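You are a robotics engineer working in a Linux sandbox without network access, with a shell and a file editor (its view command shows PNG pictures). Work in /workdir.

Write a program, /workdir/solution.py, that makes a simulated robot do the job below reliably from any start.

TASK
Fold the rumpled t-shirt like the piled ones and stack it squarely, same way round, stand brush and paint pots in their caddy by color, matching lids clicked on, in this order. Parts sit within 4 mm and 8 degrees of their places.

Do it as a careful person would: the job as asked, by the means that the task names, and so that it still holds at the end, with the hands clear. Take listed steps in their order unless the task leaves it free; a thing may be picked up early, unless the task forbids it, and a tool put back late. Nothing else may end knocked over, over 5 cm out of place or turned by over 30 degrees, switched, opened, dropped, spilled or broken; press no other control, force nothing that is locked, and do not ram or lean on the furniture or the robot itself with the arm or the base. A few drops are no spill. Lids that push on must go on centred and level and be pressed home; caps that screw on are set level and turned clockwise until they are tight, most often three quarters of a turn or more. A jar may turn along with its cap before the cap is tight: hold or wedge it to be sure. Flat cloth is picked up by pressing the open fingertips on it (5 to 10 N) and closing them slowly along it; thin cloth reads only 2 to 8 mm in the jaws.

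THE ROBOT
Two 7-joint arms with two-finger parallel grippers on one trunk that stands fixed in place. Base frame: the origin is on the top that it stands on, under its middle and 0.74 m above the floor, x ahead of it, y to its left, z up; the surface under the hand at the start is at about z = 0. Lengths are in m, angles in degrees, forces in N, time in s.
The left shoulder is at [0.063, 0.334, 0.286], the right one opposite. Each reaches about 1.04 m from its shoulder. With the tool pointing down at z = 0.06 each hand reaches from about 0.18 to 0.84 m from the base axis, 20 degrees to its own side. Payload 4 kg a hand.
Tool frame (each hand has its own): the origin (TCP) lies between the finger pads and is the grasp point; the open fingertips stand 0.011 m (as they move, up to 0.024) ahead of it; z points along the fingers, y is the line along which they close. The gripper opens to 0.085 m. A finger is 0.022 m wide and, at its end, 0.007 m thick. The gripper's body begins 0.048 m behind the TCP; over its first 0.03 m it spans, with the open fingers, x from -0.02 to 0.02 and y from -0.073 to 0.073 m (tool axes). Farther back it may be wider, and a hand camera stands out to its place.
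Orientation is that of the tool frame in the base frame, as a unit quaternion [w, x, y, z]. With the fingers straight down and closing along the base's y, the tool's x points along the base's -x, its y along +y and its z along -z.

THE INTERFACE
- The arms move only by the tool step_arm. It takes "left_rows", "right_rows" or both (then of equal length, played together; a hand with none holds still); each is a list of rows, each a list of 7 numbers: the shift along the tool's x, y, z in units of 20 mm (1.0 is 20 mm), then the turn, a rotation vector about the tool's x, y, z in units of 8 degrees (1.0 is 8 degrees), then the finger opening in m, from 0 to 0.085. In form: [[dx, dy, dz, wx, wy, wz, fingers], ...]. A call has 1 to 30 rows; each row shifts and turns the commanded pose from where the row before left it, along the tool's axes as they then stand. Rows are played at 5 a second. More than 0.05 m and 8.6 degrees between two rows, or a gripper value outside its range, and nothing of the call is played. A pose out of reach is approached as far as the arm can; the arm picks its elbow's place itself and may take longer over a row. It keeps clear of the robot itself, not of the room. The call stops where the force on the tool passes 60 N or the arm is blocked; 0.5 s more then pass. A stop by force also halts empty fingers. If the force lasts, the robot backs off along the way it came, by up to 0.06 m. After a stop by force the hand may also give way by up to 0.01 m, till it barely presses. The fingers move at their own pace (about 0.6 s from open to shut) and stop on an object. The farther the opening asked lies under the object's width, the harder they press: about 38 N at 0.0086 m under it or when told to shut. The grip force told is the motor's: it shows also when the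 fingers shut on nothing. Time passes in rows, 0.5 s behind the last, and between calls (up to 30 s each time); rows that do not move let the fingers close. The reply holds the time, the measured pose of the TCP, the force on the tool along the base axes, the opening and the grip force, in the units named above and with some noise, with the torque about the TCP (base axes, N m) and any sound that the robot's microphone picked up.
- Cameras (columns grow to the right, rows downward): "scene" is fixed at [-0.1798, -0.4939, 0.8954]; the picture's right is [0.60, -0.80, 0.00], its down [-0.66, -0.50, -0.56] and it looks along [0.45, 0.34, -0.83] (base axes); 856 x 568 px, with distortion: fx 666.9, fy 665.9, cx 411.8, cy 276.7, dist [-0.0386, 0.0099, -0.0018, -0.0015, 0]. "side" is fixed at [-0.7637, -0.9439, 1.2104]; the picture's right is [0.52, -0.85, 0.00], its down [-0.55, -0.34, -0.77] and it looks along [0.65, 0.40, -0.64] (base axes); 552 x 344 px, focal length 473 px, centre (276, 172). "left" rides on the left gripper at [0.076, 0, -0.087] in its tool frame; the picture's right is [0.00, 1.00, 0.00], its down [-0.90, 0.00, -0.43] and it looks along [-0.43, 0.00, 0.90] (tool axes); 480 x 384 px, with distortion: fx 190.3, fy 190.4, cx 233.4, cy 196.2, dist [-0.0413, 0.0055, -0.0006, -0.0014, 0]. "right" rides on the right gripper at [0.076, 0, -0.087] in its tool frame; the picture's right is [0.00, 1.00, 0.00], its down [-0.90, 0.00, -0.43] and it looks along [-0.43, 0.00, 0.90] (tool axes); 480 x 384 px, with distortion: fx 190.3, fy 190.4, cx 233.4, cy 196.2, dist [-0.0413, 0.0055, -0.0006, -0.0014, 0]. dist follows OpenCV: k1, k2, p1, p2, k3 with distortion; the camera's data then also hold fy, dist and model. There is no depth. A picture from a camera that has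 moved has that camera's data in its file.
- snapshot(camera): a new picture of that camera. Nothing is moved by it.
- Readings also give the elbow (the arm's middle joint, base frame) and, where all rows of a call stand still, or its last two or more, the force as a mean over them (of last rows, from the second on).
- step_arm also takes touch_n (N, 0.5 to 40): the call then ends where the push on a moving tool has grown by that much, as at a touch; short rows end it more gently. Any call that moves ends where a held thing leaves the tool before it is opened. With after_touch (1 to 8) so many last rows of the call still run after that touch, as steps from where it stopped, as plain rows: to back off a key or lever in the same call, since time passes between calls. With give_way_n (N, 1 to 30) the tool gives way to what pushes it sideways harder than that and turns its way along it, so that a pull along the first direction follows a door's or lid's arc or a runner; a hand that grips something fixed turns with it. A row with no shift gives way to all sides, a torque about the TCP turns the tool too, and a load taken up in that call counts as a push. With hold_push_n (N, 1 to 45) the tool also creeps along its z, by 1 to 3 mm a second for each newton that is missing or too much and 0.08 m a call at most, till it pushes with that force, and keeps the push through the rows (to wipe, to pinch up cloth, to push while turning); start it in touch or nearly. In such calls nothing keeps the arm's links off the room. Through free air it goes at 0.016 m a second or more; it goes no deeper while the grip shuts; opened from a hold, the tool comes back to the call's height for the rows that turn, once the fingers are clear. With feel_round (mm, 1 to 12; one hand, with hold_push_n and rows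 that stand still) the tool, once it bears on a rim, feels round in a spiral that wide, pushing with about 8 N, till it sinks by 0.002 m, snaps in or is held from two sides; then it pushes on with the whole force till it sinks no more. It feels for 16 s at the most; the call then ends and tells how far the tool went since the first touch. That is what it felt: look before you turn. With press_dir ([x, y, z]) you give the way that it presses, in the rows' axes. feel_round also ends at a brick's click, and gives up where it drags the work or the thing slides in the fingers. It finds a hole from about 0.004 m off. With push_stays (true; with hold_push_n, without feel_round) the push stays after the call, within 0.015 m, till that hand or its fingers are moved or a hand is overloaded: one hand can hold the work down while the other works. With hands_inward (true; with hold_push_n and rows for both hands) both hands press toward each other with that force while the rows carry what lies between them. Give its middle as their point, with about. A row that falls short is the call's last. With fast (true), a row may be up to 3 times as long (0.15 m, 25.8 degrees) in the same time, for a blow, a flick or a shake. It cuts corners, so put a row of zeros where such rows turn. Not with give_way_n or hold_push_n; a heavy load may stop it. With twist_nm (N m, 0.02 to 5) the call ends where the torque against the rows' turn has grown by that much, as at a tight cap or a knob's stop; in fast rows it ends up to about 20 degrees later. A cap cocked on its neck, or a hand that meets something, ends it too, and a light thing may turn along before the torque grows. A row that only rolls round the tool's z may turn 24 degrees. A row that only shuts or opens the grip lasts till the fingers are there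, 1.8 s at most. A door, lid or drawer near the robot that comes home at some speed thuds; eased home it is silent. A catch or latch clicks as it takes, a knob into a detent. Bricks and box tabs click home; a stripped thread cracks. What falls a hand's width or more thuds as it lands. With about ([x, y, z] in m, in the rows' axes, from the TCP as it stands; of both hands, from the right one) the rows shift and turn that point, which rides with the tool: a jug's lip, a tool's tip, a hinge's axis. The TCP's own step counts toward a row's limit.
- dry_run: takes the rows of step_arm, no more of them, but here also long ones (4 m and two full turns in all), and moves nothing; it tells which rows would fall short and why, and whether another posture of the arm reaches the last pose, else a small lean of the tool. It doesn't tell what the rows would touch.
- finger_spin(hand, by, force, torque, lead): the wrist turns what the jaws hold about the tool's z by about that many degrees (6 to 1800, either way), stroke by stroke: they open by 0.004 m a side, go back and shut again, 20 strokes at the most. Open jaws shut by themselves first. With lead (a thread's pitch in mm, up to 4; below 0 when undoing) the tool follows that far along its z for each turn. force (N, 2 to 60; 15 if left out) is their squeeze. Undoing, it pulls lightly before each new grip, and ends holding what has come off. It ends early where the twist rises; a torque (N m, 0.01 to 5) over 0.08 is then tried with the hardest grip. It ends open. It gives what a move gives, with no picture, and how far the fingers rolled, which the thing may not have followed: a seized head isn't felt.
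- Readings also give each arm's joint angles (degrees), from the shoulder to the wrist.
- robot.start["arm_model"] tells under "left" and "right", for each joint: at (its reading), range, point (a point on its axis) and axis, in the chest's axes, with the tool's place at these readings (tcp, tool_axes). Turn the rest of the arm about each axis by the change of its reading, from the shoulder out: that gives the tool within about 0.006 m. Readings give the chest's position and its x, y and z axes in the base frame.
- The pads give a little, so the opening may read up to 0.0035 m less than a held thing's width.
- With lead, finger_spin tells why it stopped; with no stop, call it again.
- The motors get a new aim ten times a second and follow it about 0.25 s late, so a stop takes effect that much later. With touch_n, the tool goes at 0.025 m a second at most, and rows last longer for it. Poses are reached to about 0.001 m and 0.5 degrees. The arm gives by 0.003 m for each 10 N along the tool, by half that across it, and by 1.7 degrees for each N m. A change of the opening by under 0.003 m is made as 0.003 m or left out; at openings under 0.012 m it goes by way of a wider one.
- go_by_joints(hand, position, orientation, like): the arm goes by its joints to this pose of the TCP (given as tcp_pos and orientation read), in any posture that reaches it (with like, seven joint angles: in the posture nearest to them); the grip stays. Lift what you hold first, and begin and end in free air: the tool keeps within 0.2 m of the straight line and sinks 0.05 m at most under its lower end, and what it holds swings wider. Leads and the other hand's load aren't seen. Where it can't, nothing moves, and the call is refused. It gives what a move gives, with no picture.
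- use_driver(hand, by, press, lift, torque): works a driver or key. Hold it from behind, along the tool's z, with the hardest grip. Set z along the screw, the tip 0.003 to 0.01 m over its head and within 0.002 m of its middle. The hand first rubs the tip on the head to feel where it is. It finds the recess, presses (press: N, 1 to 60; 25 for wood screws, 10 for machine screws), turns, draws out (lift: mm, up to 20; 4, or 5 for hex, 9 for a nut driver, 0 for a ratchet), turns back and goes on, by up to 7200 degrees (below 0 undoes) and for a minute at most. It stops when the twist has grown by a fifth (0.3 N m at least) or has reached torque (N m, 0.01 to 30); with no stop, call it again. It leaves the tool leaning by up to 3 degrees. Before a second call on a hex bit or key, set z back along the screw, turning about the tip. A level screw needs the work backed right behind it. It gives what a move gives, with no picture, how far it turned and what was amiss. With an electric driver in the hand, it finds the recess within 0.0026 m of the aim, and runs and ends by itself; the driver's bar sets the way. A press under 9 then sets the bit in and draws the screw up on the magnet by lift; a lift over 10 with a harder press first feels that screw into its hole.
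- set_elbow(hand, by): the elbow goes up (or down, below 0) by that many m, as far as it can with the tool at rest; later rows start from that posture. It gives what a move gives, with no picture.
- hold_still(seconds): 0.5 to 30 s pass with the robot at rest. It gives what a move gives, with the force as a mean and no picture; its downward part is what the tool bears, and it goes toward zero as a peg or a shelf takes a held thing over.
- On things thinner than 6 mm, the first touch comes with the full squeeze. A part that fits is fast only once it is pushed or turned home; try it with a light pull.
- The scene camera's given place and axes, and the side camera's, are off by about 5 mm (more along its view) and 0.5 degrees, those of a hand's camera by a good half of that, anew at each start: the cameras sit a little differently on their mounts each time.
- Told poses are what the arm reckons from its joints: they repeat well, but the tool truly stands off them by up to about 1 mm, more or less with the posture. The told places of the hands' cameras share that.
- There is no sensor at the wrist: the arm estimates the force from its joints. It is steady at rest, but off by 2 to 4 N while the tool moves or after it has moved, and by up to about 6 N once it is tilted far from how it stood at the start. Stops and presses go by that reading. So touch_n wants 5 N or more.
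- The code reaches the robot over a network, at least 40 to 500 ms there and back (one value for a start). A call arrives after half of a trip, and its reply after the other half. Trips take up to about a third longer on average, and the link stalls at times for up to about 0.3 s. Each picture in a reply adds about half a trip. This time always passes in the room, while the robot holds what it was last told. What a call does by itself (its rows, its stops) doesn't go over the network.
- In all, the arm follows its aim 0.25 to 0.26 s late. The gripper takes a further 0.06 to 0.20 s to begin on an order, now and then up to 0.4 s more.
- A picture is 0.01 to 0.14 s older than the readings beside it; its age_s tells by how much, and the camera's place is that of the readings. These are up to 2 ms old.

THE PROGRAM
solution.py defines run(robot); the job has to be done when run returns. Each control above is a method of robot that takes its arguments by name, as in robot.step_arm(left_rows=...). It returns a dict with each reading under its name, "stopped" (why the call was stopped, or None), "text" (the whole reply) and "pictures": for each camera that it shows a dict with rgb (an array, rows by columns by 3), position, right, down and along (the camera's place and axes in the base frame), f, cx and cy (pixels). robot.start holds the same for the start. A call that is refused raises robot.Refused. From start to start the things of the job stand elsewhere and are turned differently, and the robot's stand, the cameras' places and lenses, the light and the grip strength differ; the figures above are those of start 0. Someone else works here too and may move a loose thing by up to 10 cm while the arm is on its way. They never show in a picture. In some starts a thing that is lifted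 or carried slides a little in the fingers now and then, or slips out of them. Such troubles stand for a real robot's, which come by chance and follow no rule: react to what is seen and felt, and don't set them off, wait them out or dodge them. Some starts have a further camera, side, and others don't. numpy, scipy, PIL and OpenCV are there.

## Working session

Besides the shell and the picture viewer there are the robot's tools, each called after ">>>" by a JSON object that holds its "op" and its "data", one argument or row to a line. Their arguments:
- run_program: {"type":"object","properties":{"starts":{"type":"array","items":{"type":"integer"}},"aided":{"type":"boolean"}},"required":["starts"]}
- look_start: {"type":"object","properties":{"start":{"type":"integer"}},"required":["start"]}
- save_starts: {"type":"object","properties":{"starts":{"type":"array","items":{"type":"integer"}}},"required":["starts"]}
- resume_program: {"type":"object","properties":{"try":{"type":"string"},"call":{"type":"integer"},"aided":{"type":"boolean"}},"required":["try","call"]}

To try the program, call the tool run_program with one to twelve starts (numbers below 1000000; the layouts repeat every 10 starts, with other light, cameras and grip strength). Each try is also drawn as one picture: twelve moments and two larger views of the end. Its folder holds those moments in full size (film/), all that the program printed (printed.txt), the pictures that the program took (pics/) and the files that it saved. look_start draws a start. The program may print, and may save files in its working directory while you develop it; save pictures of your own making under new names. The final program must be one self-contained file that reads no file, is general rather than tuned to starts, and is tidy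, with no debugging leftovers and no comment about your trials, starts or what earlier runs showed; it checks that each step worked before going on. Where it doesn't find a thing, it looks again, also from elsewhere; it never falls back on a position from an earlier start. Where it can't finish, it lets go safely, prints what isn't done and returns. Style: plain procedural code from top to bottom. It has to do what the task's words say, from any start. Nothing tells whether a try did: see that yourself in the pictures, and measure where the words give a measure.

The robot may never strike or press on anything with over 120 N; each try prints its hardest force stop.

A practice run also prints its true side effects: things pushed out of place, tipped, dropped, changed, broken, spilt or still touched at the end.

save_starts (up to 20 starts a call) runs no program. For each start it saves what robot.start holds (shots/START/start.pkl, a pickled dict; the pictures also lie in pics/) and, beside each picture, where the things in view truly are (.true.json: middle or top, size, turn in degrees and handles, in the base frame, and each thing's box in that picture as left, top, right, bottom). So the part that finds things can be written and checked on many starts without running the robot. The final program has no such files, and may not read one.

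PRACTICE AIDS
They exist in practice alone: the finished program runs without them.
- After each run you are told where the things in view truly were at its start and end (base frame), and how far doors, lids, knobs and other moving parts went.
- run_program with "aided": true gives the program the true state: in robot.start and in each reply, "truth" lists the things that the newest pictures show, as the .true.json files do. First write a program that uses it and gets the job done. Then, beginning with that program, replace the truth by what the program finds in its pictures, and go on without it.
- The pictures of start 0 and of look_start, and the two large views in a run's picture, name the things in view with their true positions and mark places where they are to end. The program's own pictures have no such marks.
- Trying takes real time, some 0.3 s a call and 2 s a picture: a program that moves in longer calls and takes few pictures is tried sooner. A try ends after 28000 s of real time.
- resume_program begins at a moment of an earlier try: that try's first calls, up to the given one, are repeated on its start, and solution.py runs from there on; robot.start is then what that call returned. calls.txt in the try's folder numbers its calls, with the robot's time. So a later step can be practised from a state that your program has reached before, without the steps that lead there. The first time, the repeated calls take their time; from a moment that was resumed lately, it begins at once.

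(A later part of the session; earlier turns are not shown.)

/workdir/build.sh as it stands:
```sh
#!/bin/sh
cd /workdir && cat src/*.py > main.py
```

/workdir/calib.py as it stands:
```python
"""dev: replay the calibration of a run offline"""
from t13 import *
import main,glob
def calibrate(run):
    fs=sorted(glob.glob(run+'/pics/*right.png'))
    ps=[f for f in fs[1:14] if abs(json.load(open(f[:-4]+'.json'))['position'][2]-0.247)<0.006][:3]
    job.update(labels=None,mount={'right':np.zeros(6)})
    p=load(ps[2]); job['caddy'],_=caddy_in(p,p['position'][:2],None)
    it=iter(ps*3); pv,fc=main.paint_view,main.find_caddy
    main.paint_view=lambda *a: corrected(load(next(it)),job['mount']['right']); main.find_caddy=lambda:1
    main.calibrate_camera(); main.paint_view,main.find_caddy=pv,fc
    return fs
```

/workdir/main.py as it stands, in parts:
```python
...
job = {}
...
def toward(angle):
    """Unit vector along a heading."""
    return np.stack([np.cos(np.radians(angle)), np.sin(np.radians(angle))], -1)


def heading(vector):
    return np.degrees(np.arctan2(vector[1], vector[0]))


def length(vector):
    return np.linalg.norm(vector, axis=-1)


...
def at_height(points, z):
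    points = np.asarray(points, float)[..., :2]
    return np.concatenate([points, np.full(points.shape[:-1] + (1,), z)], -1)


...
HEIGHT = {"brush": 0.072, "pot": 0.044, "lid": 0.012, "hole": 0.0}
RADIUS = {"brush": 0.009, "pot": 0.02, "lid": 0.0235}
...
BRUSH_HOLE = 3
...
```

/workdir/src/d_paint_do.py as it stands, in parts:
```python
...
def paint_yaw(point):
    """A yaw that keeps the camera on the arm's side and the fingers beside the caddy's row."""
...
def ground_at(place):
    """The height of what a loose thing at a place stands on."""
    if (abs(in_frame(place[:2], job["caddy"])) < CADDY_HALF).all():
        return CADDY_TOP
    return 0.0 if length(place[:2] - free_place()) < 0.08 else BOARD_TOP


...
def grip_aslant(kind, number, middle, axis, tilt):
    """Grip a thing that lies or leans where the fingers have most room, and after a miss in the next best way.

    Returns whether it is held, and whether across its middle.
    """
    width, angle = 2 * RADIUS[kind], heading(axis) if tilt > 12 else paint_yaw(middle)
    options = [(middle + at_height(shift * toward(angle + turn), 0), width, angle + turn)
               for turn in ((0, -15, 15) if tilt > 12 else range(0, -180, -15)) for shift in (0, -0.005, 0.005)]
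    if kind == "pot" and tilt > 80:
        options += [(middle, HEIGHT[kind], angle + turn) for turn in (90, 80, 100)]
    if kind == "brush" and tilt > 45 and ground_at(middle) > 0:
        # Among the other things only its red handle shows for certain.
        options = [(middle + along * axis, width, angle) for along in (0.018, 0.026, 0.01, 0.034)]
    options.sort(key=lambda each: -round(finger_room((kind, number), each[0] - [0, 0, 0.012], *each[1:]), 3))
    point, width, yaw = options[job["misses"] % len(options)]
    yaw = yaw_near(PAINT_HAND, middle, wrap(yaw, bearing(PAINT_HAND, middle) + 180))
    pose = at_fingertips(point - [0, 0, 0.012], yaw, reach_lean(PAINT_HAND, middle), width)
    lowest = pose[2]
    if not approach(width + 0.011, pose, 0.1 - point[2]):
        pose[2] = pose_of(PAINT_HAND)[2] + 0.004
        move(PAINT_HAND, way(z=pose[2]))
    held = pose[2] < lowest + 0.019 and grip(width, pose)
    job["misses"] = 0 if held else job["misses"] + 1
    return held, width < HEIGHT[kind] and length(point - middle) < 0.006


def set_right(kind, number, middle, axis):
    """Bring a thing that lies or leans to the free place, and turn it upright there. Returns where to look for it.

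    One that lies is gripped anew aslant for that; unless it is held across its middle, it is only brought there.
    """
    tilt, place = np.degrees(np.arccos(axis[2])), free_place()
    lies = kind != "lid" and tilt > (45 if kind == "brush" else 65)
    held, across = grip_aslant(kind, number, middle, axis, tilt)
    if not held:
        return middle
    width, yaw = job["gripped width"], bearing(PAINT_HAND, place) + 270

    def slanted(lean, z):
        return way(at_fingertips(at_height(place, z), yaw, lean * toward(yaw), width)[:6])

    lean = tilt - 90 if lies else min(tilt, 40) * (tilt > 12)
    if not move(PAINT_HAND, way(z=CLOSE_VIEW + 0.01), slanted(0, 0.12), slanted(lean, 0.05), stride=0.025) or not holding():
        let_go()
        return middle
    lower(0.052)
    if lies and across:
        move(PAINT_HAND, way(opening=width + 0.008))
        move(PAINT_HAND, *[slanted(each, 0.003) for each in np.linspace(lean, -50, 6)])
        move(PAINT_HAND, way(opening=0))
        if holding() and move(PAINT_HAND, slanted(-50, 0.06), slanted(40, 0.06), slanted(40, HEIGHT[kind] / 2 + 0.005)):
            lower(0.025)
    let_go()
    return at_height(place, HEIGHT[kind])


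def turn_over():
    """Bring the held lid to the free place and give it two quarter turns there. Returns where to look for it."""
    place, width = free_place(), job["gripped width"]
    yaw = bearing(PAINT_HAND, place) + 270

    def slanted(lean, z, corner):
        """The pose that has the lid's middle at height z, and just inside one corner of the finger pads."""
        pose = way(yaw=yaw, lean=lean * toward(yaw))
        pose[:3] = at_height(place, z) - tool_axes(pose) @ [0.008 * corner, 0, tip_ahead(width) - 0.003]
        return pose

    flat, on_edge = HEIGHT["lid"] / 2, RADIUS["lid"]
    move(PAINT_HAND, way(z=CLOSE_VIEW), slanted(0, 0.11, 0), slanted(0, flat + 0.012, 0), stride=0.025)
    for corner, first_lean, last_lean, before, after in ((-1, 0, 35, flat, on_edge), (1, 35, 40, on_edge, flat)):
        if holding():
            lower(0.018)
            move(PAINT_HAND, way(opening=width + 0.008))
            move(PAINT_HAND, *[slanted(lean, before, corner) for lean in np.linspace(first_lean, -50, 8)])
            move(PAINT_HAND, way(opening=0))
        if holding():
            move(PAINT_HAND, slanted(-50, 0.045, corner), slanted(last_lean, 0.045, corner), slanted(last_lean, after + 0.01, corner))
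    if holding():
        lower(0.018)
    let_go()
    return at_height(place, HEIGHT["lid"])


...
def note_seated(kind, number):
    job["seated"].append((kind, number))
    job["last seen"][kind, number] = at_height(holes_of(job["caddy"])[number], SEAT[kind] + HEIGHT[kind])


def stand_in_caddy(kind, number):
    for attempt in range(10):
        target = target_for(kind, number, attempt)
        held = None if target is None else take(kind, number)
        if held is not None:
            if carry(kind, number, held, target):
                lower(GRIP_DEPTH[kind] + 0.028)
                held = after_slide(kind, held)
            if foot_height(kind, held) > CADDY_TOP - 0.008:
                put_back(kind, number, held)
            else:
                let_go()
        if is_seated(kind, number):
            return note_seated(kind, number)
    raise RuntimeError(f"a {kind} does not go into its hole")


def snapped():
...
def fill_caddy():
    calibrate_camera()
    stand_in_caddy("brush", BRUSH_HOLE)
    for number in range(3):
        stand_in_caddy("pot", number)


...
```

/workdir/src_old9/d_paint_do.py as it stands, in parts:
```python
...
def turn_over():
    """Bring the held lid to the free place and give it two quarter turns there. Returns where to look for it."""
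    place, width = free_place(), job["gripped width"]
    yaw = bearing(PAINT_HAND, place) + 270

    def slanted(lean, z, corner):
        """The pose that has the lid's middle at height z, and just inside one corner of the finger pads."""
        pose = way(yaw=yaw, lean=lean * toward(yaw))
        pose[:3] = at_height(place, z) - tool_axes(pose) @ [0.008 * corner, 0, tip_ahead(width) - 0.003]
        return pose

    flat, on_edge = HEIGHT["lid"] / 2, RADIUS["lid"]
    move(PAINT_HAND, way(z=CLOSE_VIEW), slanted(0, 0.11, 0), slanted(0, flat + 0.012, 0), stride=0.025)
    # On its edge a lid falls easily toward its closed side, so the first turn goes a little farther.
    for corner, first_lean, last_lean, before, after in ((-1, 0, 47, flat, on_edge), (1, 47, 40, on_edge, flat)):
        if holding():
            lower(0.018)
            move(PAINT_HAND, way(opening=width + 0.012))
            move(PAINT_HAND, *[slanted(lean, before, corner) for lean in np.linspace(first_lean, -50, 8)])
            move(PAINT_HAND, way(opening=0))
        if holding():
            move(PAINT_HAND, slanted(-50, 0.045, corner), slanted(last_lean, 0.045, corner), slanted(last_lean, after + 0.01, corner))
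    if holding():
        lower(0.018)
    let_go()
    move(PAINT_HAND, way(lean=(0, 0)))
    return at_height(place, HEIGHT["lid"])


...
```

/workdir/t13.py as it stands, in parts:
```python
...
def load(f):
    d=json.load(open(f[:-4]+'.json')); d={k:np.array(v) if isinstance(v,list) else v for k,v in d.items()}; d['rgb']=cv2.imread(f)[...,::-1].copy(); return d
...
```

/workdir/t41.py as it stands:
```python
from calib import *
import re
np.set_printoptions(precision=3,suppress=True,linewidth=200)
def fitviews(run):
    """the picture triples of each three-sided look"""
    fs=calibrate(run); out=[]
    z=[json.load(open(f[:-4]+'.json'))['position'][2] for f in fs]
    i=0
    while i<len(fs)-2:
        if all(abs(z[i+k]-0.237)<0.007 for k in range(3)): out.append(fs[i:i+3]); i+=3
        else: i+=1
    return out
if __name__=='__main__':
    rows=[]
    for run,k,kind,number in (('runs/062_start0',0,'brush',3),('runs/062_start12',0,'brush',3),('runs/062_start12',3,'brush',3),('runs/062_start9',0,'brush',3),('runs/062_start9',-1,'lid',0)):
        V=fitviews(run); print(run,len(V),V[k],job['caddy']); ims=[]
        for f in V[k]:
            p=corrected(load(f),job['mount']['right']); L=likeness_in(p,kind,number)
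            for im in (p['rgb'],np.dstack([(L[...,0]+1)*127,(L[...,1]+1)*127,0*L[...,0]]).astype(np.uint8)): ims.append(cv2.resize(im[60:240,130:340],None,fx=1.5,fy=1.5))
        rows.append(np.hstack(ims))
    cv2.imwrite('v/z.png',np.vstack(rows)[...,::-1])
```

>>> {"op": "run_program", "data": {
  "starts": [0,12,9,1,3,14,16,18],
  "aided": true
}}

```text
start 0: the program ran to its end; ended at 378 s after 233 calls; force stops 0; side effects: none; picture: runs/063_start0/film.png
truly, at the start (base frame, m): purple t-shirt middle [0.14, -0.099, 0.032], its own corners (two of the hem, then the upper outer ends) [[0.094, -0.18, 0.004], [0.162, -0.13, 0.001], [0.242, -0.096, 0.003], [0.052, -0.063, 0.009]], the middle of its top edge [0.165, -0.012, 0.01], 22% lying open; orange paint pot middle [0.364, -0.435, 0.028], turned -45.0 degrees; black paint pot middle [0.415, -0.486, 0.028], turned -45.0 degrees; green paint pot middle [0.313, -0.384, 0.028], turned -45.0 degrees; stencil brush middle [0.272, -0.527, 0.042], turned -45.0 degrees; orange pot lid middle [0.37, -0.537, 0.012], turned -45.0 degrees; black pot lid middle [0.262, -0.429, 0.012], turned -45.0 degrees; green pot lid middle [0.316, -0.483, 0.012], turned -45.0 degrees; paint caddy middle [0.428, -0.371, 0.018], turned -45.0 degrees; paint board middle [0.357, -0.442, 0.003], turned -45.0 degrees; orange napkin middle [0.737, -0.148, 0.014], its own corners [[0.801, -0.157, 0.001], [0.782, -0.065, 0.004], [0.633, -0.167, 0.001], [0.773, -0.258, 0.001]], 34% lying open
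truly, at the end (base frame, m): purple t-shirt middle [0.14, -0.099, 0.032], its own corners (two of the hem, then the upper outer ends) [[0.094, -0.18, 0.004], [0.162, -0.13, 0.001], [0.242, -0.096, 0.003], [0.052, -0.063, 0.009]], the middle of its top edge [0.165, -0.012, 0.01], 22% lying open; orange paint pot middle [0.361, -0.437, 0.028], turned -47.0 degrees; black paint pot middle [0.415, -0.486, 0.028], turned -45.0 degrees; green paint pot middle [0.313, -0.384, 0.028], turned -45.0 degrees; stencil brush middle [0.353, -0.475, 0.015], turned 37.0 degrees; orange pot lid middle [0.37, -0.537, 0.012], turned -45.0 degrees; black pot lid middle [0.262, -0.429, 0.012], turned -45.0 degrees; green pot lid middle [0.315, -0.484, 0.012], turned -45.0 degrees; paint caddy middle [0.428, -0.371, 0.018], turned -45.0 degrees; paint board middle [0.357, -0.442, 0.003], turned -45.0 degrees; orange napkin middle [0.737, -0.148, 0.014], its own corners [[0.801, -0.157, 0.001], [0.782, -0.065, 0.004], [0.633, -0.167, 0.001], [0.773, -0.258, 0.001]], 34% lying open
Stopped: a brush does not go into its hole. Not done: stand the brush and the pots in the caddy; click the lids on.

start 12: the program ran to its end; ended at 322 s after 223 calls; force stops 0; side effects: none; picture: runs/063_start12/film.png
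truly, at the start (base frame, m): purple t-shirt middle [0.069, -0.169, 0.032], its own corners (two of the hem, then the upper outer ends) [[0.023, -0.251, 0.004], [0.091, -0.201, 0.001], [0.172, -0.167, 0.003], [-0.018, -0.134, 0.009]], the middle of its top edge [0.094, -0.082, 0.01], 22% lying open; orange paint pot middle [0.293, -0.506, 0.028], turned -45.0 degrees; black paint pot middle [0.344, -0.556, 0.028], turned -45.0 degrees; green paint pot middle [0.243, -0.455, 0.028], turned -45.0 degrees; stencil brush middle [0.202, -0.598, 0.042], turned -45.0 degrees; orange pot lid middle [0.299, -0.607, 0.012], turned -45.0 degrees; black pot lid middle [0.192, -0.5, 0.012], turned -45.0 degrees; green pot lid middle [0.245, -0.554, 0.012], turned -45.0 degrees; paint board middle [0.286, -0.513, 0.003], turned -45.0 degrees
truly, at the end (base frame, m): purple t-shirt middle [0.069, -0.169, 0.032], its own corners (two of the hem, then the upper outer ends) [[0.023, -0.251, 0.004], [0.091, -0.201, 0.001], [0.172, -0.167, 0.003], [-0.018, -0.134, 0.009]], the middle of its top edge [0.094, -0.082, 0.01], 22% lying open; orange paint pot middle [0.291, -0.508, 0.028], turned -45.0 degrees; black paint pot middle [0.344, -0.557, 0.028], turned -45.0 degrees; green paint pot middle [0.271, -0.445, 0.028], turned -41.0 degrees; stencil brush middle [0.334, -0.482, 0.014], turned 37.0 degrees; orange pot lid middle [0.299, -0.607, 0.012], turned -45.0 degrees; black pot lid middle [0.192, -0.5, 0.012], turned -45.0 degrees; green pot lid middle [0.245, -0.554, 0.012], turned -45.0 degrees; paint caddy middle [0.357, -0.442, 0.018], turned -45.0 degrees; paint board middle [0.286, -0.513, 0.003], turned -45.0 degrees; orange napkin middle [0.666, -0.219, 0.014],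 its own corners [[0.731, -0.228, 0.001], [0.711, -0.136, 0.004], [0.562, -0.237, 0.001], [0.702, -0.329, 0.001]], 34% lying open; folded purple t-shirt middle [-0.094, 0.21, 0.03], turned -65.0 degrees
Stopped: a brush does not go into its hole. Not done: stand the brush and the pots in the caddy; click the lids on.

start 9: the program ran to its end; ended at 796 s after 481 calls; force stops 0; side effects: none; picture: runs/063_start9/film.png
truly, at the start (base frame, m): purple t-shirt middle [0.069, -0.169, 0.032], its own corners (two of the hem, then the upper outer ends) [[0.023, -0.251, 0.004], [0.091, -0.201, 0.001], [0.172, -0.167, 0.003], [-0.018, -0.134, 0.009]], the middle of its top edge [0.094, -0.082, 0.01], 22% lying open; orange paint pot middle [0.293, -0.506, 0.028], turned -45.0 degrees; black paint pot middle [0.344, -0.556, 0.028], turned -45.0 degrees; green paint pot middle [0.243, -0.455, 0.028], turned -45.0 degrees; stencil brush middle [0.202, -0.598, 0.042], turned -45.0 degrees; orange pot lid middle [0.299, -0.607, 0.012], turned -45.0 degrees; black pot lid middle [0.192, -0.5, 0.012], turned -45.0 degrees; green pot lid middle [0.245, -0.554, 0.012], turned -45.0 degrees; orange napkin middle [0.666, -0.219, 0.014], its own corners [[0.731, -0.228, 0.001], [0.711, -0.136, 0.004], [0.562, -0.237, 0.001], [0.702, -0.329, 0.001]], 34% lying open; paint board middle [0.286, -0.513, 0.003], turned -45.0 degrees
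truly, at the end (base frame, m): purple t-shirt middle [0.069, -0.169, 0.032], its own corners (two of the hem, then the upper outer ends) [[0.023, -0.251, 0.004], [0.091, -0.201, 0.001], [0.172, -0.167, 0.003], [-0.018, -0.134, 0.009]], the middle of its top edge [0.094, -0.082, 0.01], 22% lying open; orange paint pot middle [0.31, -0.384, 0.034], turned -46.0 degrees; black paint pot middle [0.349, -0.424, 0.034], turned -50.0 degrees; green paint pot middle [0.389, -0.463, 0.034], turned -46.0 degrees; stencil brush middle [0.423, -0.498, 0.046], turned -27.0 degrees; orange pot lid middle [0.31, -0.384, 0.055], turned 42.0 degrees; black pot lid middle [0.349, -0.424, 0.055], turned 99.0 degrees; green pot lid middle [0.389, -0.463, 0.055], turned 132.0 degrees; paint caddy middle [0.358, -0.442, 0.018], turned -45.0 degrees; paint board middle [0.287, -0.513, 0.003], turned -45.0 degrees

start 1: the program ran to its end; ended at 537 s after 350 calls; force stops 0; side effects: none; picture: runs/063_start1/film.png
truly, at the start (base frame, m): purple t-shirt middle [0.104, -0.134, 0.032], its own corners (two of the hem, then the upper outer ends) [[0.059, -0.216, 0.004], [0.127, -0.165, 0.001], [0.207, -0.132, 0.003], [0.017, -0.099, 0.009]], the middle of its top edge [0.129, -0.047, 0.01], 22% lying open; orange paint pot middle [0.329, -0.47, 0.028], turned -45.0 degrees; black paint pot middle [0.38, -0.521, 0.028], turned -45.0 degrees; green paint pot middle [0.278, -0.419, 0.028], turned -45.0 degrees; stencil brush middle [0.237, -0.562, 0.042], turned -45.0 degrees; orange pot lid middle [0.334, -0.572, 0.012], turned -45.0 degrees; black pot lid middle [0.227, -0.465, 0.012], turned -45.0 degrees; green pot lid middle [0.281, -0.518, 0.012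], turned -45.0 degrees; paint caddy middle [0.392, -0.407, 0.018], turned -45.0 degrees; paint board middle [0.322, -0.477, 0.003], turned -45.0 degrees; orange napkin middle [0.701, -0.183, 0.014], its own corners [[0.766, -0.192, 0.001], [0.746, -0.101, 0.004], [0.598, -0.202, 0.001], [0.738, -0.294, 0.001]], 34% lying open
truly, at the end (base frame, m): purple t-shirt middle [0.104, -0.134, 0.032], its own corners (two of the hem, then the upper outer ends) [[0.059, -0.216, 0.004], [0.127, -0.165, 0.001], [0.207, -0.132, 0.003], [0.017, -0.099, 0.009]], the middle of its top edge [0.129, -0.047, 0.01], 22% lying open; orange paint pot middle [0.34, -0.355, 0.034], turned 1.0 degrees; black paint pot middle [0.382, -0.395, 0.034], turned -56.0 degrees; green paint pot middle [0.422, -0.434, 0.034], turned -44.0 degrees; stencil brush middle [0.456, -0.469, 0.046], turned -44.0 degrees; orange pot lid middle [0.34, -0.355, 0.055], turned 12.0 degrees; black pot lid middle [0.382, -0.395, 0.055], turned 62.0 degrees; green pot lid middle [0.422, -0.434, 0.055], turned 45.0 degrees; paint caddy middle [0.391, -0.413, 0.018], turned -44.0 degrees; paint board middle [0.322, -0.478, 0.003], turned -45.0 degrees

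start 3: the program ran to its end; ended at 634 s after 433 calls; force stops 0; side effects: none; picture: runs/063_start3/film.png
truly, at the start (base frame, m): purple t-shirt middle [0.14, -0.169, 0.032], its own corners (two of the hem, then the upper outer ends) [[0.094, -0.251, 0.004], [0.162, -0.201, 0.001], [0.242, -0.167, 0.003], [0.052, -0.134, 0.009]], the middle of its top edge [0.165, -0.082, 0.01], 22% lying open; orange paint pot middle [0.364, -0.506, 0.028], turned -45.0 degrees; black paint pot middle [0.415, -0.556, 0.028], turned -45.0 degrees; green paint pot middle [0.313, -0.455, 0.028], turned -45.0 degrees; stencil brush middle [0.272, -0.598, 0.042], turned -45.0 degrees; orange pot lid middle [0.37, -0.607, 0.012], turned -45.0 degrees; black pot lid middle [0.262, -0.5, 0.012], turned -45.0 degrees; green pot lid middle [0.316, -0.554, 0.012], turned -45.0 degrees; paint caddy middle [0.428, -0.442, 0.018], turned -45.0 degrees; paint board middle [0.357, -0.513, 0.003], turned -45.0 degrees
truly, at the end (base frame, m): purple t-shirt middle [0.14, -0.169, 0.032], its own corners (two of the hem, then the upper outer ends) [[0.094, -0.251, 0.004], [0.162, -0.201, 0.001], [0.242, -0.167, 0.003], [0.052, -0.134, 0.009]], the middle of its top edge [0.165, -0.082, 0.01], 22% lying open; orange paint pot middle [0.382, -0.384, 0.034], turned -46.0 degrees; black paint pot middle [0.421, -0.423, 0.034], turned -46.0 degrees; green paint pot middle [0.461, -0.463, 0.034], turned -45.0 degrees; stencil brush middle [0.495, -0.498, 0.046], turned -47.0 degrees; orange pot lid middle [0.382, -0.384, 0.055], turned 10.0 degrees; black pot lid middle [0.421, -0.423, 0.055], turned 151.0 degrees; green pot lid middle [0.461, -0.463, 0.055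], turned 133.0 degrees; paint caddy middle [0.43, -0.442, 0.018], turned -45.0 degrees; paint board middle [0.358, -0.513, 0.003], turned -45.0 degrees

start 14: the program ran to its end; ended at 254 s after 155 calls; force stops 0; side effects: none; picture: runs/063_start14/film.png
truly, at the start (base frame, m): purple t-shirt middle [0.14, -0.169, 0.032], its own corners (two of the hem, then the upper outer ends) [[0.094, -0.251, 0.004], [0.162, -0.201, 0.001], [0.242, -0.167, 0.003], [0.052, -0.134, 0.009]], the middle of its top edge [0.165, -0.082, 0.01], 22% lying open; orange paint pot middle [0.364, -0.506, 0.028], turned -45.0 degrees; black paint pot middle [0.415, -0.556, 0.028], turned -45.0 degrees; green paint pot middle [0.313, -0.455, 0.028], turned -45.0 degrees; stencil brush middle [0.272, -0.598, 0.042], turned -45.0 degrees; orange pot lid middle [0.37, -0.607, 0.012], turned -45.0 degrees; black pot lid middle [0.262, -0.5, 0.012], turned -45.0 degrees; green pot lid middle [0.316, -0.554, 0.012], turned -45.0 degrees; paint board middle [0.357, -0.513, 0.003], turned -45.0 degrees; paint caddy middle [0.428, -0.442, 0.018], turned -45.0 degrees
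truly, at the end (base frame, m): purple t-shirt middle [0.14, -0.169, 0.032], its own corners (two of the hem, then the upper outer ends) [[0.094, -0.251, 0.004], [0.162, -0.201, 0.001], [0.242, -0.167, 0.003], [0.052, -0.134, 0.009]], the middle of its top edge [0.165, -0.082, 0.01], 22% lying open; orange paint pot middle [0.381, -0.384, 0.034], turned -44.0 degrees; black paint pot middle [0.42, -0.424, 0.034], turned -44.0 degrees; green paint pot middle [0.46, -0.463, 0.034], turned -46.0 degrees; stencil brush middle [0.493, -0.499, 0.046], turned -49.0 degrees; orange pot lid middle [0.381, -0.384, 0.055], turned -46.0 degrees; black pot lid middle [0.42, -0.424, 0.055], turned -46.0 degrees; green pot lid middle [0.46, -0.463, 0.055], turned -46.0 degrees; paint caddy middle [0.429, -0.442, 0.018], turned -45.0 degrees; paint board middle [0.358, -0.513, 0.003], turned -45.0 degrees; folded purple t-shirt middle [-0.064, 0.188, 0.03], turned -52.0 degrees; folded purple t-shirt middle [-0.063, 0.194, 0.01], turned -54.0 degrees

start 16: the program ran to its end; ended at 334 s after 232 calls; force stops 0; side effects: none; picture: runs/063_start16/film.png
truly, at the start (base frame, m): purple t-shirt middle [0.175, -0.134, 0.032], its own corners (two of the hem, then the upper outer ends) [[0.129, -0.216, 0.004], [0.197, -0.165, 0.001], [0.278, -0.132, 0.003], [0.088, -0.099, 0.009]], the middle of its top edge [0.2, -0.047, 0.01], 22% lying open; orange paint pot middle [0.4, -0.47, 0.028], turned -45.0 degrees; black paint pot middle [0.45, -0.521, 0.028], turned -45.0 degrees; green paint pot middle [0.349, -0.419, 0.028], turned -45.0 degrees; stencil brush middle [0.308, -0.562, 0.042], turned -45.0 degrees; orange pot lid middle [0.405,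 -0.572, 0.012], turned -45.0 degrees; black pot lid middle [0.298, -0.465, 0.012], turned -45.0 degrees; green pot lid middle [0.351, -0.518, 0.012], turned -45.0 degrees; paint board middle [0.392, -0.477, 0.003], turned -45.0 degrees; paint caddy middle [0.463, -0.407, 0.018], turned -45.0 degrees
truly, at the end (base frame, m): purple t-shirt middle [0.175, -0.134, 0.032], its own corners (two of the hem, then the upper outer ends) [[0.129, -0.216, 0.004], [0.197, -0.165, 0.001], [0.278, -0.132, 0.003], [0.088, -0.099, 0.009]], the middle of its top edge [0.2, -0.047, 0.01], 22% lying open; orange paint pot middle [0.398, -0.471, 0.028], turned -45.0 degrees; black paint pot middle [0.45, -0.521, 0.028], turned -45.0 degrees; green paint pot middle [0.349, -0.419, 0.028], turned -45.0 degrees; stencil brush middle [0.44, -0.46, 0.014], turned 21.0 degrees; orange pot lid middle [0.405, -0.572, 0.012], turned -45.0 degrees; black pot lid middle [0.298, -0.465, 0.012], turned -45.0 degrees; green pot lid middle [0.351, -0.518, 0.012], turned -45.0 degrees; paint caddy middle [0.463, -0.407, 0.018], turned -45.0 degrees; paint board middle [0.392, -0.477, 0.003], turned -45.0 degrees; orange napkin middle [0.772, -0.183, 0.014], its own corners [[0.837, -0.192, 0.001], [0.817, -0.101, 0.004], [0.669, -0.202, 0.001], [0.808, -0.294, 0.001]], 34% lying open
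Stopped: a brush does not go into its hole. Not done: stand the brush and the pots in the caddy; click the lids on.

start 18: the program ran to its end; ended at 303 s after 228 calls; force stops 0; side effects: none; picture: runs/063_start18/film.png
truly, at the start (base frame, m): purple t-shirt middle [0.14, -0.099, 0.032], its own corners (two of the hem, then the upper outer ends) [[0.094, -0.18, 0.004], [0.162, -0.13, 0.001], [0.242, -0.096, 0.003], [0.052, -0.063, 0.009]], the middle of its top edge [0.165, -0.012, 0.01], 22% lying open; orange paint pot middle [0.364, -0.435, 0.028], turned -45.0 degrees; black paint pot middle [0.415, -0.486, 0.028], turned -45.0 degrees; green paint pot middle [0.313, -0.384, 0.028], turned -45.0 degrees; stencil brush middle [0.272, -0.527, 0.042], turned -45.0 degrees; orange pot lid middle [0.37, -0.537, 0.012], turned -45.0 degrees; black pot lid middle [0.262, -0.429, 0.012], turned -45.0 degrees; green pot lid middle [0.316, -0.483, 0.012], turned -45.0 degrees; paint caddy middle [0.428, -0.371, 0.018], turned -45.0 degrees; paint board middle [0.357, -0.442, 0.003], turned -45.0 degrees
truly, at the end (base frame, m): purple t-shirt middle [0.14, -0.099, 0.032], its own corners (two of the hem, then the upper outer ends) [[0.094, -0.18, 0.004], [0.162, -0.13, 0.001], [0.242, -0.096, 0.003], [0.052, -0.063, 0.009]], the middle of its top edge [0.165, -0.012, 0.01], 22% lying open; orange paint pot middle [0.363, -0.435, 0.028], turned -45.0 degrees; black paint pot middle [0.415, -0.486, 0.028], turned -45.0 degrees; green paint pot middle [0.313, -0.384, 0.028], turned -45.0 degrees; stencil brush middle [0.392, -0.42, 0.015], turned 19.0 degrees; orange pot lid middle [0.37, -0.537, 0.012], turned -45.0 degrees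; black pot lid middle [0.262, -0.429, 0.012], turned -45.0 degrees; green pot lid middle [0.316, -0.483, 0.012], turned -45.0 degrees; paint caddy middle [0.428, -0.371, 0.018], turned -45.0 degrees; paint board middle [0.357, -0.442, 0.003], turned -45.0 degrees; orange napkin middle [0.737, -0.148, 0.014], its own corners [[0.801, -0.157, 0.001], [0.782, -0.065, 0.004], [0.633, -0.167, 0.001], [0.773, -0.258, 0.001]], 34% lying open
Stopped: a brush does not go into its hole. Not done: stand the brush and the pots in the caddy; click the lids on.
```

```bash
cd /workdir; for s in 0 12 16 18; do echo == $s; grep -E '^(DROPPED|TRUTH|SEE_FROM|GRIP )' runs/063_start$s/log.txt | cut -c1-160 | head -16; done; for s in 9 1 3; do echo == $s;  grep -E '^(DROPPED|TURN_OVER|IS_OVERT)' runs/063_start$s/log.txt | cut -c1-14,30-200 | cut -c1-14,100- | tr '\n' ';'; echo; done
cat > t46.py <<'E'
from t41 import *
rows=[]
for s in (0,12,16,18):
    V=fitviews('runs/063_start%d'%s)
    rows.append(np.hstack([cv2.resize(load(v[0])['rgb'][70:230,160:310],None,fx=2,fy=2) for v in [V[k] for k in (0,1,2,3,5,-1)]]))
cv2.imwrite('v/z.png',np.vstack(rows)[...,::-1])
E
python3 t46.py
```

```text
== 0
TRUTH brush 3 ('caddy', array([-0.001, -0.22 ]), 'at', [0.272, -0.527, 0.042], 'tilt', 0)
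GRIP 0.0180 [ 0.2726 -0.528   0.0803] -> True
DROPPED brush 3 0.51
SEE_FROM_THREE_SIDES brush 3 [ 0.3372 -0.4561  0.078 ] -> ([ 0.3545 -0.4773  0.0138], [-0.6087  0.7927 -0.0339])
TRUTH brush 3 ('caddy', array([ 0.019, -0.126]), 'at', [0.353, -0.475, 0.015], 'tilt', 91)
SEE_FROM_THREE_SIDES brush 3 [ 0.338  -0.4556  0.078 ] -> ([ 0.3543 -0.4779  0.0132], [-0.5839  0.8079 -0.0796])
TRUTH brush 3 ('caddy', array([ 0.019, -0.126]), 'at', [0.353, -0.475, 0.015], 'tilt', 91)
SEE_FROM_THREE_SIDES brush 3 [ 0.3381 -0.4559  0.078 ] -> ([ 0.3545 -0.4774  0.0131], [-0.5958  0.803  -0.0098])
TRUTH brush 3 ('caddy', array([ 0.019, -0.126]), 'at', [0.353, -0.475, 0.015], 'tilt', 91)
SEE_FROM_THREE_SIDES brush 3 [ 0.3383 -0.4551  0.078 ] -> ([ 0.3546 -0.4777  0.0139], [-0.5875  0.8044 -0.088 ])
TRUTH brush 3 ('caddy', array([ 0.019, -0.126]), 'at', [0.353, -0.475, 0.015], 'tilt', 91)
SEE_FROM_THREE_SIDES brush 3 [ 0.338  -0.4555  0.078 ] -> ([ 0.3544 -0.4776  0.0128], [-0.5911  0.8055 -0.0412])
TRUTH brush 3 ('caddy', array([ 0.019, -0.126]), 'at', [0.353, -0.475, 0.015], 'tilt', 91)
SEE_FROM_THREE_SIDES brush 3 [ 0.3383 -0.4553  0.078 ] -> ([ 0.3544 -0.4772  0.0135], [-0.6039  0.7955 -0.0491])
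TRUTH brush 3 ('caddy', array([ 0.019, -0.126]), 'at', [0.353, -0.475, 0.015], 'tilt', 91)
SEE_FROM_THREE_SIDES brush 3 [ 0.3382 -0.4553  0.078 ] -> ([ 0.3546 -0.4774  0.012 ], [-0.6039  0.7969 -0.0157])
== 12
TRUTH brush 3 ('caddy', array([ 0.001, -0.22 ]), 'at', [0.202, -0.598, 0.042], 'tilt', 0)
GRIP 0.0180 [ 0.2012 -0.5978  0.0803] -> True
DROPPED brush 3 0.57
SEE_FROM_THREE_SIDES brush 3 [ 0.3206 -0.4608  0.078 ] -> ([ 0.3348 -0.4825  0.0175], [-0.569   0.7889 -0.2323])
TRUTH brush 3 ('caddy', array([ 0.012, -0.044]), 'at', [0.334, -0.481, 0.014], 'tilt', 91)
SEE_FROM_THREE_SIDES brush 3 [ 0.3215 -0.4617  0.078 ] -> ([ 0.3343 -0.4827  0.0181], [-0.554   0.8013 -0.2259])
TRUTH brush 3 ('caddy', array([ 0.011, -0.043]), 'at', [0.334, -0.481, 0.014], 'tilt', 91)
SEE_FROM_THREE_SIDES brush 3 [ 0.3213 -0.4617  0.078 ] -> ([ 0.3344 -0.4824  0.018 ], [-0.5684  0.7908 -0.2271])
TRUTH brush 3 ('caddy', array([ 0.012, -0.043]), 'at', [0.334, -0.481, 0.014], 'tilt', 91)
SEE_FROM_THREE_SIDES brush 3 [ 0.3218 -0.462   0.078 ] -> ([ 0.3341 -0.4828  0.0186], [-0.5493  0.7973 -0.25  ])
TRUTH brush 3 ('caddy', array([ 0.012, -0.043]), 'at', [0.334, -0.481, 0.014], 'tilt', 91)
SEE_FROM_THREE_SIDES brush 3 [ 0.3213 -0.4618  0.078 ] -> ([ 0.3084 -0.4559  0.018 ], [ 0.7595 -0.6406 -0.1135])
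TRUTH brush 3 ('caddy', array([ 0.012, -0.043]), 'at', [0.334, -0.481, 0.014], 'tilt', 91)
SEE_FROM_THREE_SIDES brush 3 [ 0.3198 -0.4607  0.078 ] -> ([ 0.315  -0.4492  0.0219], [ 0.4499 -0.8641 -0.2256])
TRUTH brush 3 ('caddy', array([ 0.012, -0.043]), 'at', [0.334, -0.481, 0.014], 'tilt', 91)
SEE_FROM_THREE_SIDES brush 3 [ 0.3205 -0.4602  0.078 ] -> ([ 0.3151 -0.4491  0.0221], [ 0.4494 -0.8631 -0.2306])
== 16
TRUTH brush 3 ('caddy', array([ 0.001, -0.219]), 'at', [0.308, -0.562, 0.042], 'tilt', 0)
GRIP 0.0180 [ 0.3071 -0.5627  0.0803] -> True
DROPPED brush 3 0.62
SEE_FROM_THREE_SIDES brush 3 [ 0.4298 -0.4373  0.078 ] -> ([ 0.4393 -0.4623  0.0133], [-0.2873  0.9565 -0.0509])
TRUTH brush 3 ('caddy', array([ 0.022, -0.053]), 'at', [0.44, -0.46, 0.014], 'tilt', 91)
SEE_FROM_THREE_SIDES brush 3 [ 0.4302 -0.4369  0.078 ] -> ([ 0.4392 -0.4622  0.0127], [-0.2916  0.956  -0.0325])
TRUTH brush 3 ('caddy', array([ 0.022, -0.053]), 'at', [0.44, -0.46, 0.014], 'tilt', 91)
SEE_FROM_THREE_SIDES brush 3 [ 0.4301 -0.4369  0.078 ] -> ([ 0.4389 -0.4624  0.0132], [-0.2828  0.9571 -0.0628])
TRUTH brush 3 ('caddy', array([ 0.022, -0.053]), 'at', [0.44, -0.46, 0.014], 'tilt', 91)
SEE_FROM_THREE_SIDES brush 3 [ 0.4306 -0.4373  0.078 ] -> ([ 0.4392 -0.4625  0.0128], [-0.2903  0.9552 -0.0574])
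TRUTH brush 3 ('caddy', array([ 0.022, -0.053]), 'at', [0.44, -0.46, 0.014], 'tilt', 91)
SEE_FROM_THREE_SIDES brush 3 [ 0.4304 -0.4371  0.078 ] -> ([ 0.4395 -0.4626  0.0119], [-0.2876  0.9572 -0.0325])
TRUTH brush 3 ('caddy', array([ 0.022, -0.053]), 'at', [0.44, -0.46, 0.014], 'tilt', 91)
SEE_FROM_THREE_SIDES brush 3 [ 0.4306 -0.4373  0.078 ] -> ([ 0.4392 -0.4625  0.0126], [-0.2891  0.9553 -0.0614])
TRUTH brush 3 ('caddy', array([ 0.022, -0.053]), 'at', [0.44, -0.46, 0.014], 'tilt', 91)
SEE_FROM_THREE_SIDES brush 3 [ 0.4301 -0.4373  0.078 ] -> ([ 0.4389 -0.4623  0.013 ], [-0.2855  0.9583 -0.0149])
== 18
TRUTH brush 3 ('caddy', array([-0.  , -0.22]), 'at', [0.272, -0.527, 0.042], 'tilt', 0)
GRIP 0.0180 [ 0.2729 -0.5276  0.0803] -> True
DROPPED brush 3 0.57
SEE_FROM_THREE_SIDES brush 3 [ 0.3819 -0.3982  0.078 ] -> ([ 0.38   -0.387   0.0137], [ 0.3461 -0.9381 -0.0147])
TRUTH brush 3 ('caddy', array([ 0.009, -0.06 ]), 'at', [0.392, -0.42, 0.015], 'tilt', 91)
SEE_FROM_THREE_SIDES brush 3 [ 0.3821 -0.3971  0.078 ] -> ([ 0.3945 -0.4212  0.0185], [-0.3816  0.8928 -0.2392])
TRUTH brush 3 ('caddy', array([ 0.009, -0.059]), 'at', [0.392, -0.42, 0.015], 'tilt', 91)
SEE_FROM_THREE_SIDES brush 3 [ 0.3822 -0.3975  0.078 ] -> ([ 0.3801 -0.3858  0.0163], [ 0.3212 -0.9448 -0.0645])
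TRUTH brush 3 ('caddy', array([ 0.009, -0.059]), 'at', [0.392, -0.42, 0.015], 'tilt', 91)
SEE_FROM_THREE_SIDES brush 3 [ 0.3817 -0.3974  0.078 ] -> ([ 0.3946 -0.4215  0.0178], [-0.3874  0.8895 -0.2423])
TRUTH brush 3 ('caddy', array([ 0.009, -0.059]), 'at', [0.392, -0.42, 0.015], 'tilt', 91)
SEE_FROM_THREE_SIDES brush 3 [ 0.3823 -0.3975  0.078 ] -> ([ 0.3948 -0.4205  0.0203], [-0.4018  0.8815 -0.248 ])
TRUTH brush 3 ('caddy', array([ 0.009, -0.059]), 'at', [0.392, -0.42, 0.015], 'tilt', 91)
SEE_FROM_THREE_SIDES brush 3 [ 0.3821 -0.3976  0.078 ] -> ([ 0.3946 -0.4217  0.017 ], [-0.3809  0.8982 -0.2196])
TRUTH brush 3 ('caddy', array([ 0.009, -0.059]), 'at', [0.392, -0.42, 0.015], 'tilt', 91)
SEE_FROM_THREE_SIDES brush 3 [ 0.3824 -0.3975  0.078 ] -> ([ 0.395  -0.4212  0.0184], [-0.3958  0.8865 -0.2397])
== 9
DROPPED brush ;IS_OVERTURNED ;DROPPED lid 0 ;IS_OVERTURNED ;TURN_OVER -> [;IS_OVERTURNED ;TURN_OVER -> [;IS_OVERTURNED ;TURN_OVER -> [;IS_OVERTURNED ;IS_OVERTURNED ;DROPPED lid 1 ;IS_OVERTURNED ;TURN_OVER -> [;IS_OVERTURNED ;TURN_OVER -> [;IS_OVERTURNED ;TURN_OVER -> [;IS_OVERTURNED ;TURN_OVER -> [;IS_OVERTURNED ;TURN_OVER -> [;IS_OVERTURNED ;TURN_OVER -> [;IS_OVERTURNED ;IS_OVERTURNED ;DROPPED lid 2 ;IS_OVERTURNED ;TURN_OVER -> [;IS_OVERTURNED ;
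== 1
IS_OVERTURNED ;DROPPED lid 0 ;IS_OVERTURNED ;IS_OVERTURNED ;DROPPED lid 1 ;IS_OVERTURNED ;IS_OVERTURNED ;DROPPED lid 2 ;IS_OVERTURNED ;TURN_OVER -> [;IS_OVERTURNED ;TURN_OVER -> [;IS_OVERTURNED ;
== 3
DROPPED brush ;IS_OVERTURNED ;DROPPED lid 0 ;IS_OVERTURNED ;IS_OVERTURNED ;DROPPED lid 1 ;IS_OVERTURNED ;TURN_OVER -> [;IS_OVERTURNED ;TURN_OVER -> [;IS_OVERTURNED ;TURN_OVER -> [;IS_OVERTURNED ;TURN_OVER -> [;IS_OVERTURNED ;IS_OVERTURNED ;TURN_OVER -> [;IS_OVERTURNED ;IS_OVERTURNED ;DROPPED lid 2 ;IS_OVERTURNED ;TURN_OVER -> [;IS_OVERTURNED ;TURN_OVER -> [;IS_OVERTURNED ;
```

View /workdir/v/z.png

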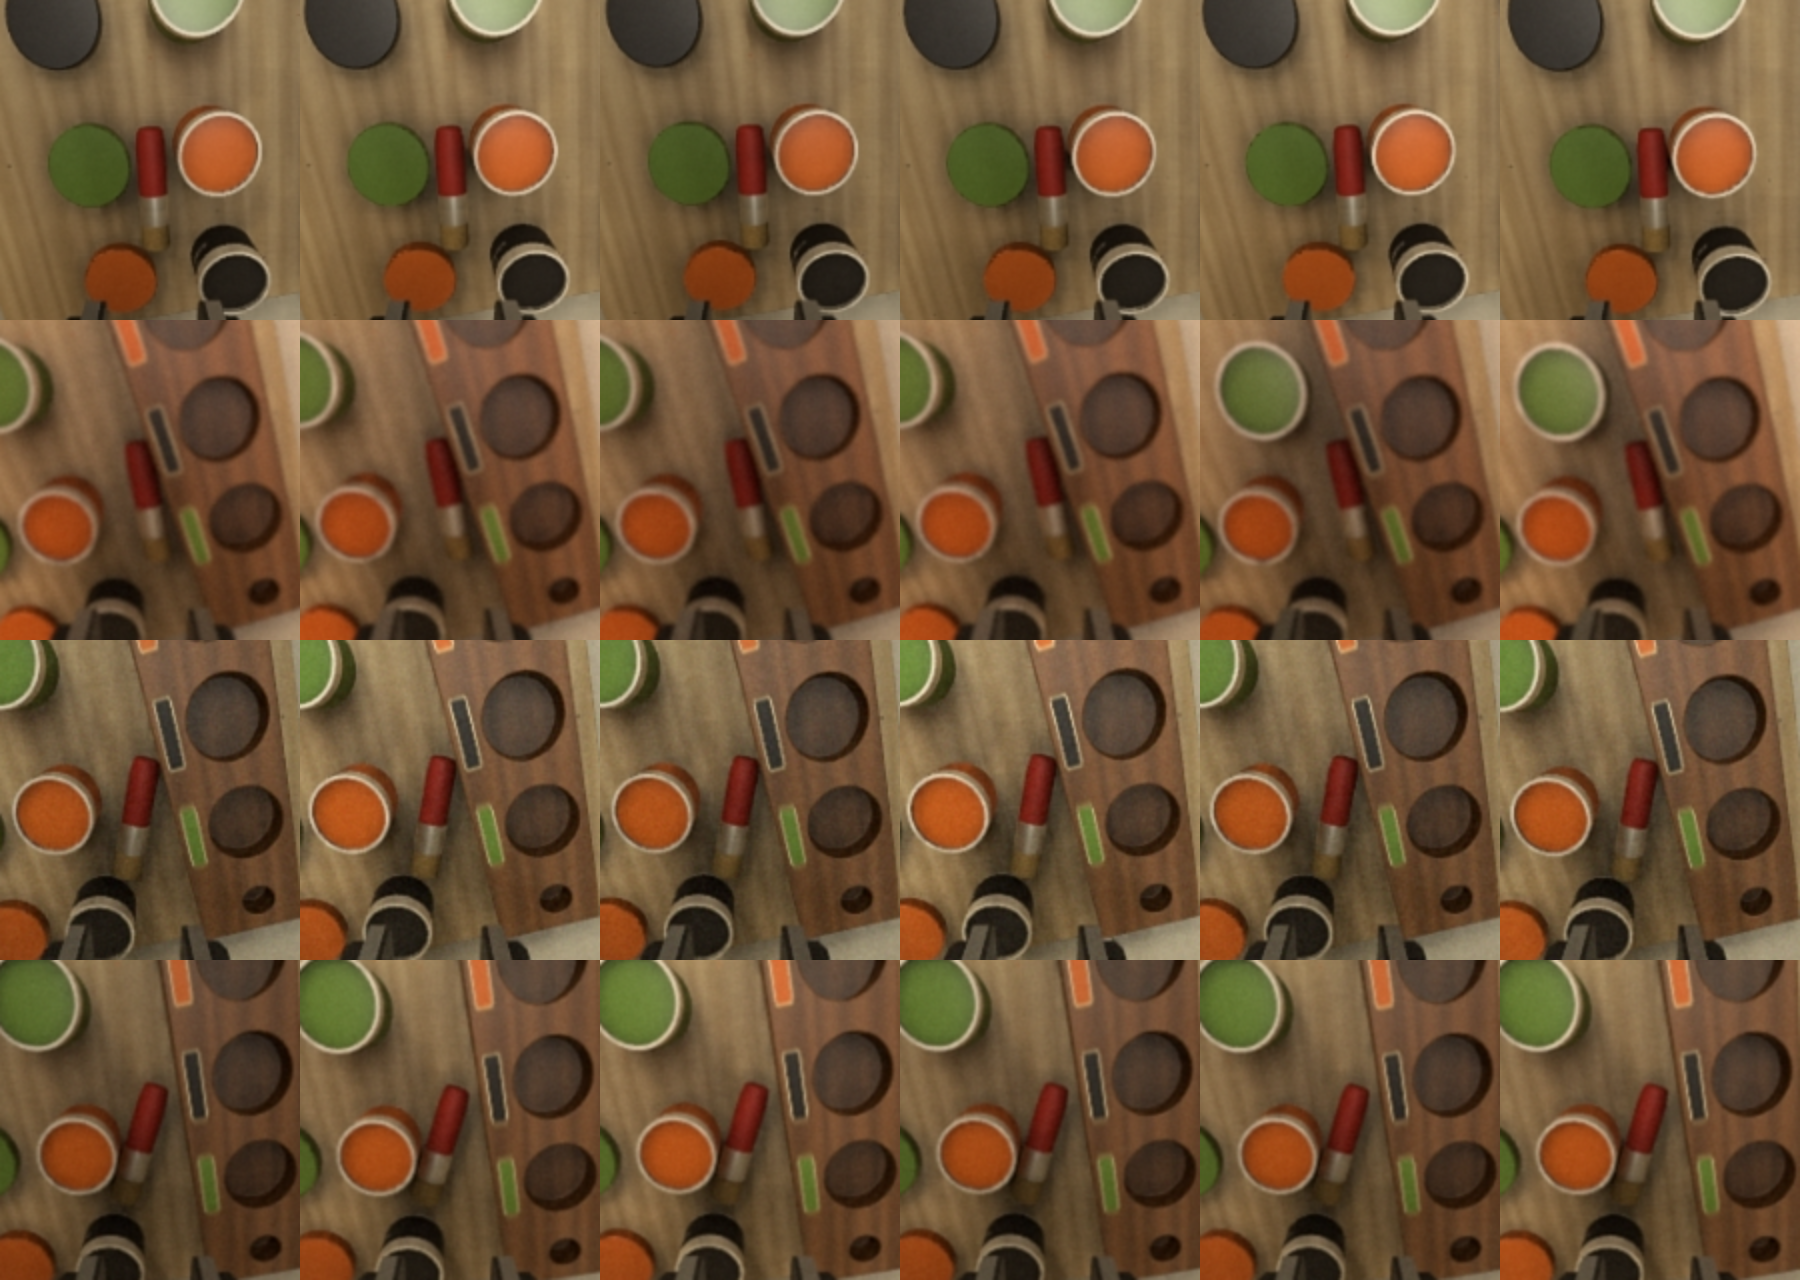

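```bash
cd /workdir; python3 - <<'E'
p='src/d_paint_do.py'; s=open(p).read()
a=s.index('    width, angle = 2 * RADIUS[kind], heading(axis)'); b=s.index('    options.sort(')
s=s[:a]+'''    width, angle = 2 * RADIUS[kind], heading(axis) if tilt > 12 else paint_yaw(middle)
    grips = [(width, turn) for turn in ((0, -15, 15) if tilt > 12 else range(0, -180, -15))]
    if kind != "lid" and tilt > 80:
        grips.append((HEIGHT[kind], 90))
    options = [(middle + at_height(shift * toward(angle + turn), 0), across, angle + turn)
               for across, turn in grips for shift in (0, -0.005, 0.005)]
    if kind == "brush":
        options[3:9] = [(middle + along * axis, width, angle) for along in (0.013, -0.013, 0.022, -0.022, 0.031, -0.031)]
'''+s[b:]
s=s.replace('''    return held, width < HEIGHT[kind] and length(point - middle) < 0.006
''','''    return held, width < HEIGHT[kind] and length(point - middle) < 0.006
''')
s=s.replace('''    One that lies is gripped anew aslant for that; unless it is held across its middle, it is only brought there.
''','''    One that lies is gripped anew aslant for that. It is only brought there if it is not held across its middle,
    and so is the brush, whose bristles do not show against wood.
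''')
s=s.replace("    if lies and across:","    if lies and across and (kind == \"pot\" or ground_at(middle) == 0):")
s=s.replace('''    for corner, first_lean, last_lean, before, after in ((-1, 0, 35, flat, on_edge), (1, 35, 40, on_edge, flat)):''','''    # On its edge a lid falls easily toward its closed side, so the first turn goes a little farther.
    for corner, first_lean, low_lean, before, after in ((-1, 0, -57, flat, on_edge), (1, 40, -50, on_edge, flat)):''')
s=s.replace("for lean in np.linspace(first_lean, -50, 8)])","for lean in np.linspace(first_lean, low_lean, 10)])")
s=s.replace("slanted(-50, 0.045, corner), slanted(last_lean, 0.045, corner), slanted(last_lean, after + 0.01, corner))","slanted(low_lean, 0.045, corner), slanted(40, 0.045, corner), slanted(40, after + 0.01, corner))")
s=s.replace('''def stand_in_caddy(kind, number):
    for attempt in range(10):''','''def stand_in_caddy(kind, number, most_misses):
    job["misses"] = 0
    for attempt in range(10):''')
s=s.replace('''            return note_seated(kind, number)
    raise RuntimeError(f"a {kind} does not go into its hole")
''','''            return note_seated(kind, number)
        if job["misses"] == most_misses:
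            return
''')
s=s.replace('''    stand_in_caddy("brush", BRUSH_HOLE)
    for number in range(3):
        stand_in_caddy("pot", number)
''','''    things = [("brush", BRUSH_HOLE), ("pot", 0), ("pot", 1), ("pot", 2)]
    # What has fallen in among the others may get room for the fingers only once these are in their holes.
    for most_misses, thing in itertools.product((3, 8), things):
        if thing not in job["seated"]:
            stand_in_caddy(*thing, most_misses)
    for kind, number in things:
        if (kind, number) not in job["seated"]:
            raise RuntimeError(f"a {kind} does not go into its hole")
''')
open(p,'w').write(s)
E
./build.sh; cat > solution.py <<'E'
exec(open('/workdir/drops.py').read())
def PLAN(n,rng):
    plan={('lid',k):rng.uniform(0.62,0.92) for k in range(3)} if n%2 else {}
    if n%3==0 or n%2==0: plan['brush',3]=rng.uniform(0.45,0.75) if n>12 else rng.uniform(0.5,0.9)
    if n in (0,12):
        plan={'brush':0}; plan={('brush',3):0.51 if n==0 else 0.57}
    if n%2==0: M.close_pots=lambda:None
    return plan
E
sed -n '/^def grip_aslant/,/^def set_right/p' src/d_paint_do.py
```

```text
def grip_aslant(kind, number, middle, axis, tilt):
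    """Grip a thing that lies or leans where the fingers have most room, and after a miss in the next best way.

    Returns whether it is held, and whether across its middle.
    """
    width, angle = 2 * RADIUS[kind], heading(axis) if tilt > 12 else paint_yaw(middle)
    grips = [(width, turn) for turn in ((0, -15, 15) if tilt > 12 else range(0, -180, -15))]
    if kind != "lid" and tilt > 80:
        grips.append((HEIGHT[kind], 90))
    options = [(middle + at_height(shift * toward(angle + turn), 0), across, angle + turn)
               for across, turn in grips for shift in (0, -0.005, 0.005)]
    if kind == "brush":
        options[3:9] = [(middle + along * axis, width, angle) for along in (0.013, -0.013, 0.022, -0.022, 0.031, -0.031)]
    options.sort(key=lambda each: -round(finger_room((kind, number), each[0] - [0, 0, 0.012], *each[1:]), 3))
    point, width, yaw = options[job["misses"] % len(options)]
    yaw = yaw_near(PAINT_HAND, middle, wrap(yaw, bearing(PAINT_HAND, middle) + 180))
    pose = at_fingertips(point - [0, 0, 0.012], yaw, reach_lean(PAINT_HAND, middle), width)
    lowest = pose[2]
    if not approach(width + 0.011, pose, 0.1 - point[2]):
        pose[2] = pose_of(PAINT_HAND)[2] + 0.004
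        move(PAINT_HAND, way(z=pose[2]))
    held = pose[2] < lowest + 0.019 and grip(width, pose)
    job["misses"] = 0 if held else job["misses"] + 1
    return held, width < HEIGHT[kind] and length(point - middle) < 0.006


def set_right(kind, number, middle, axis):
```

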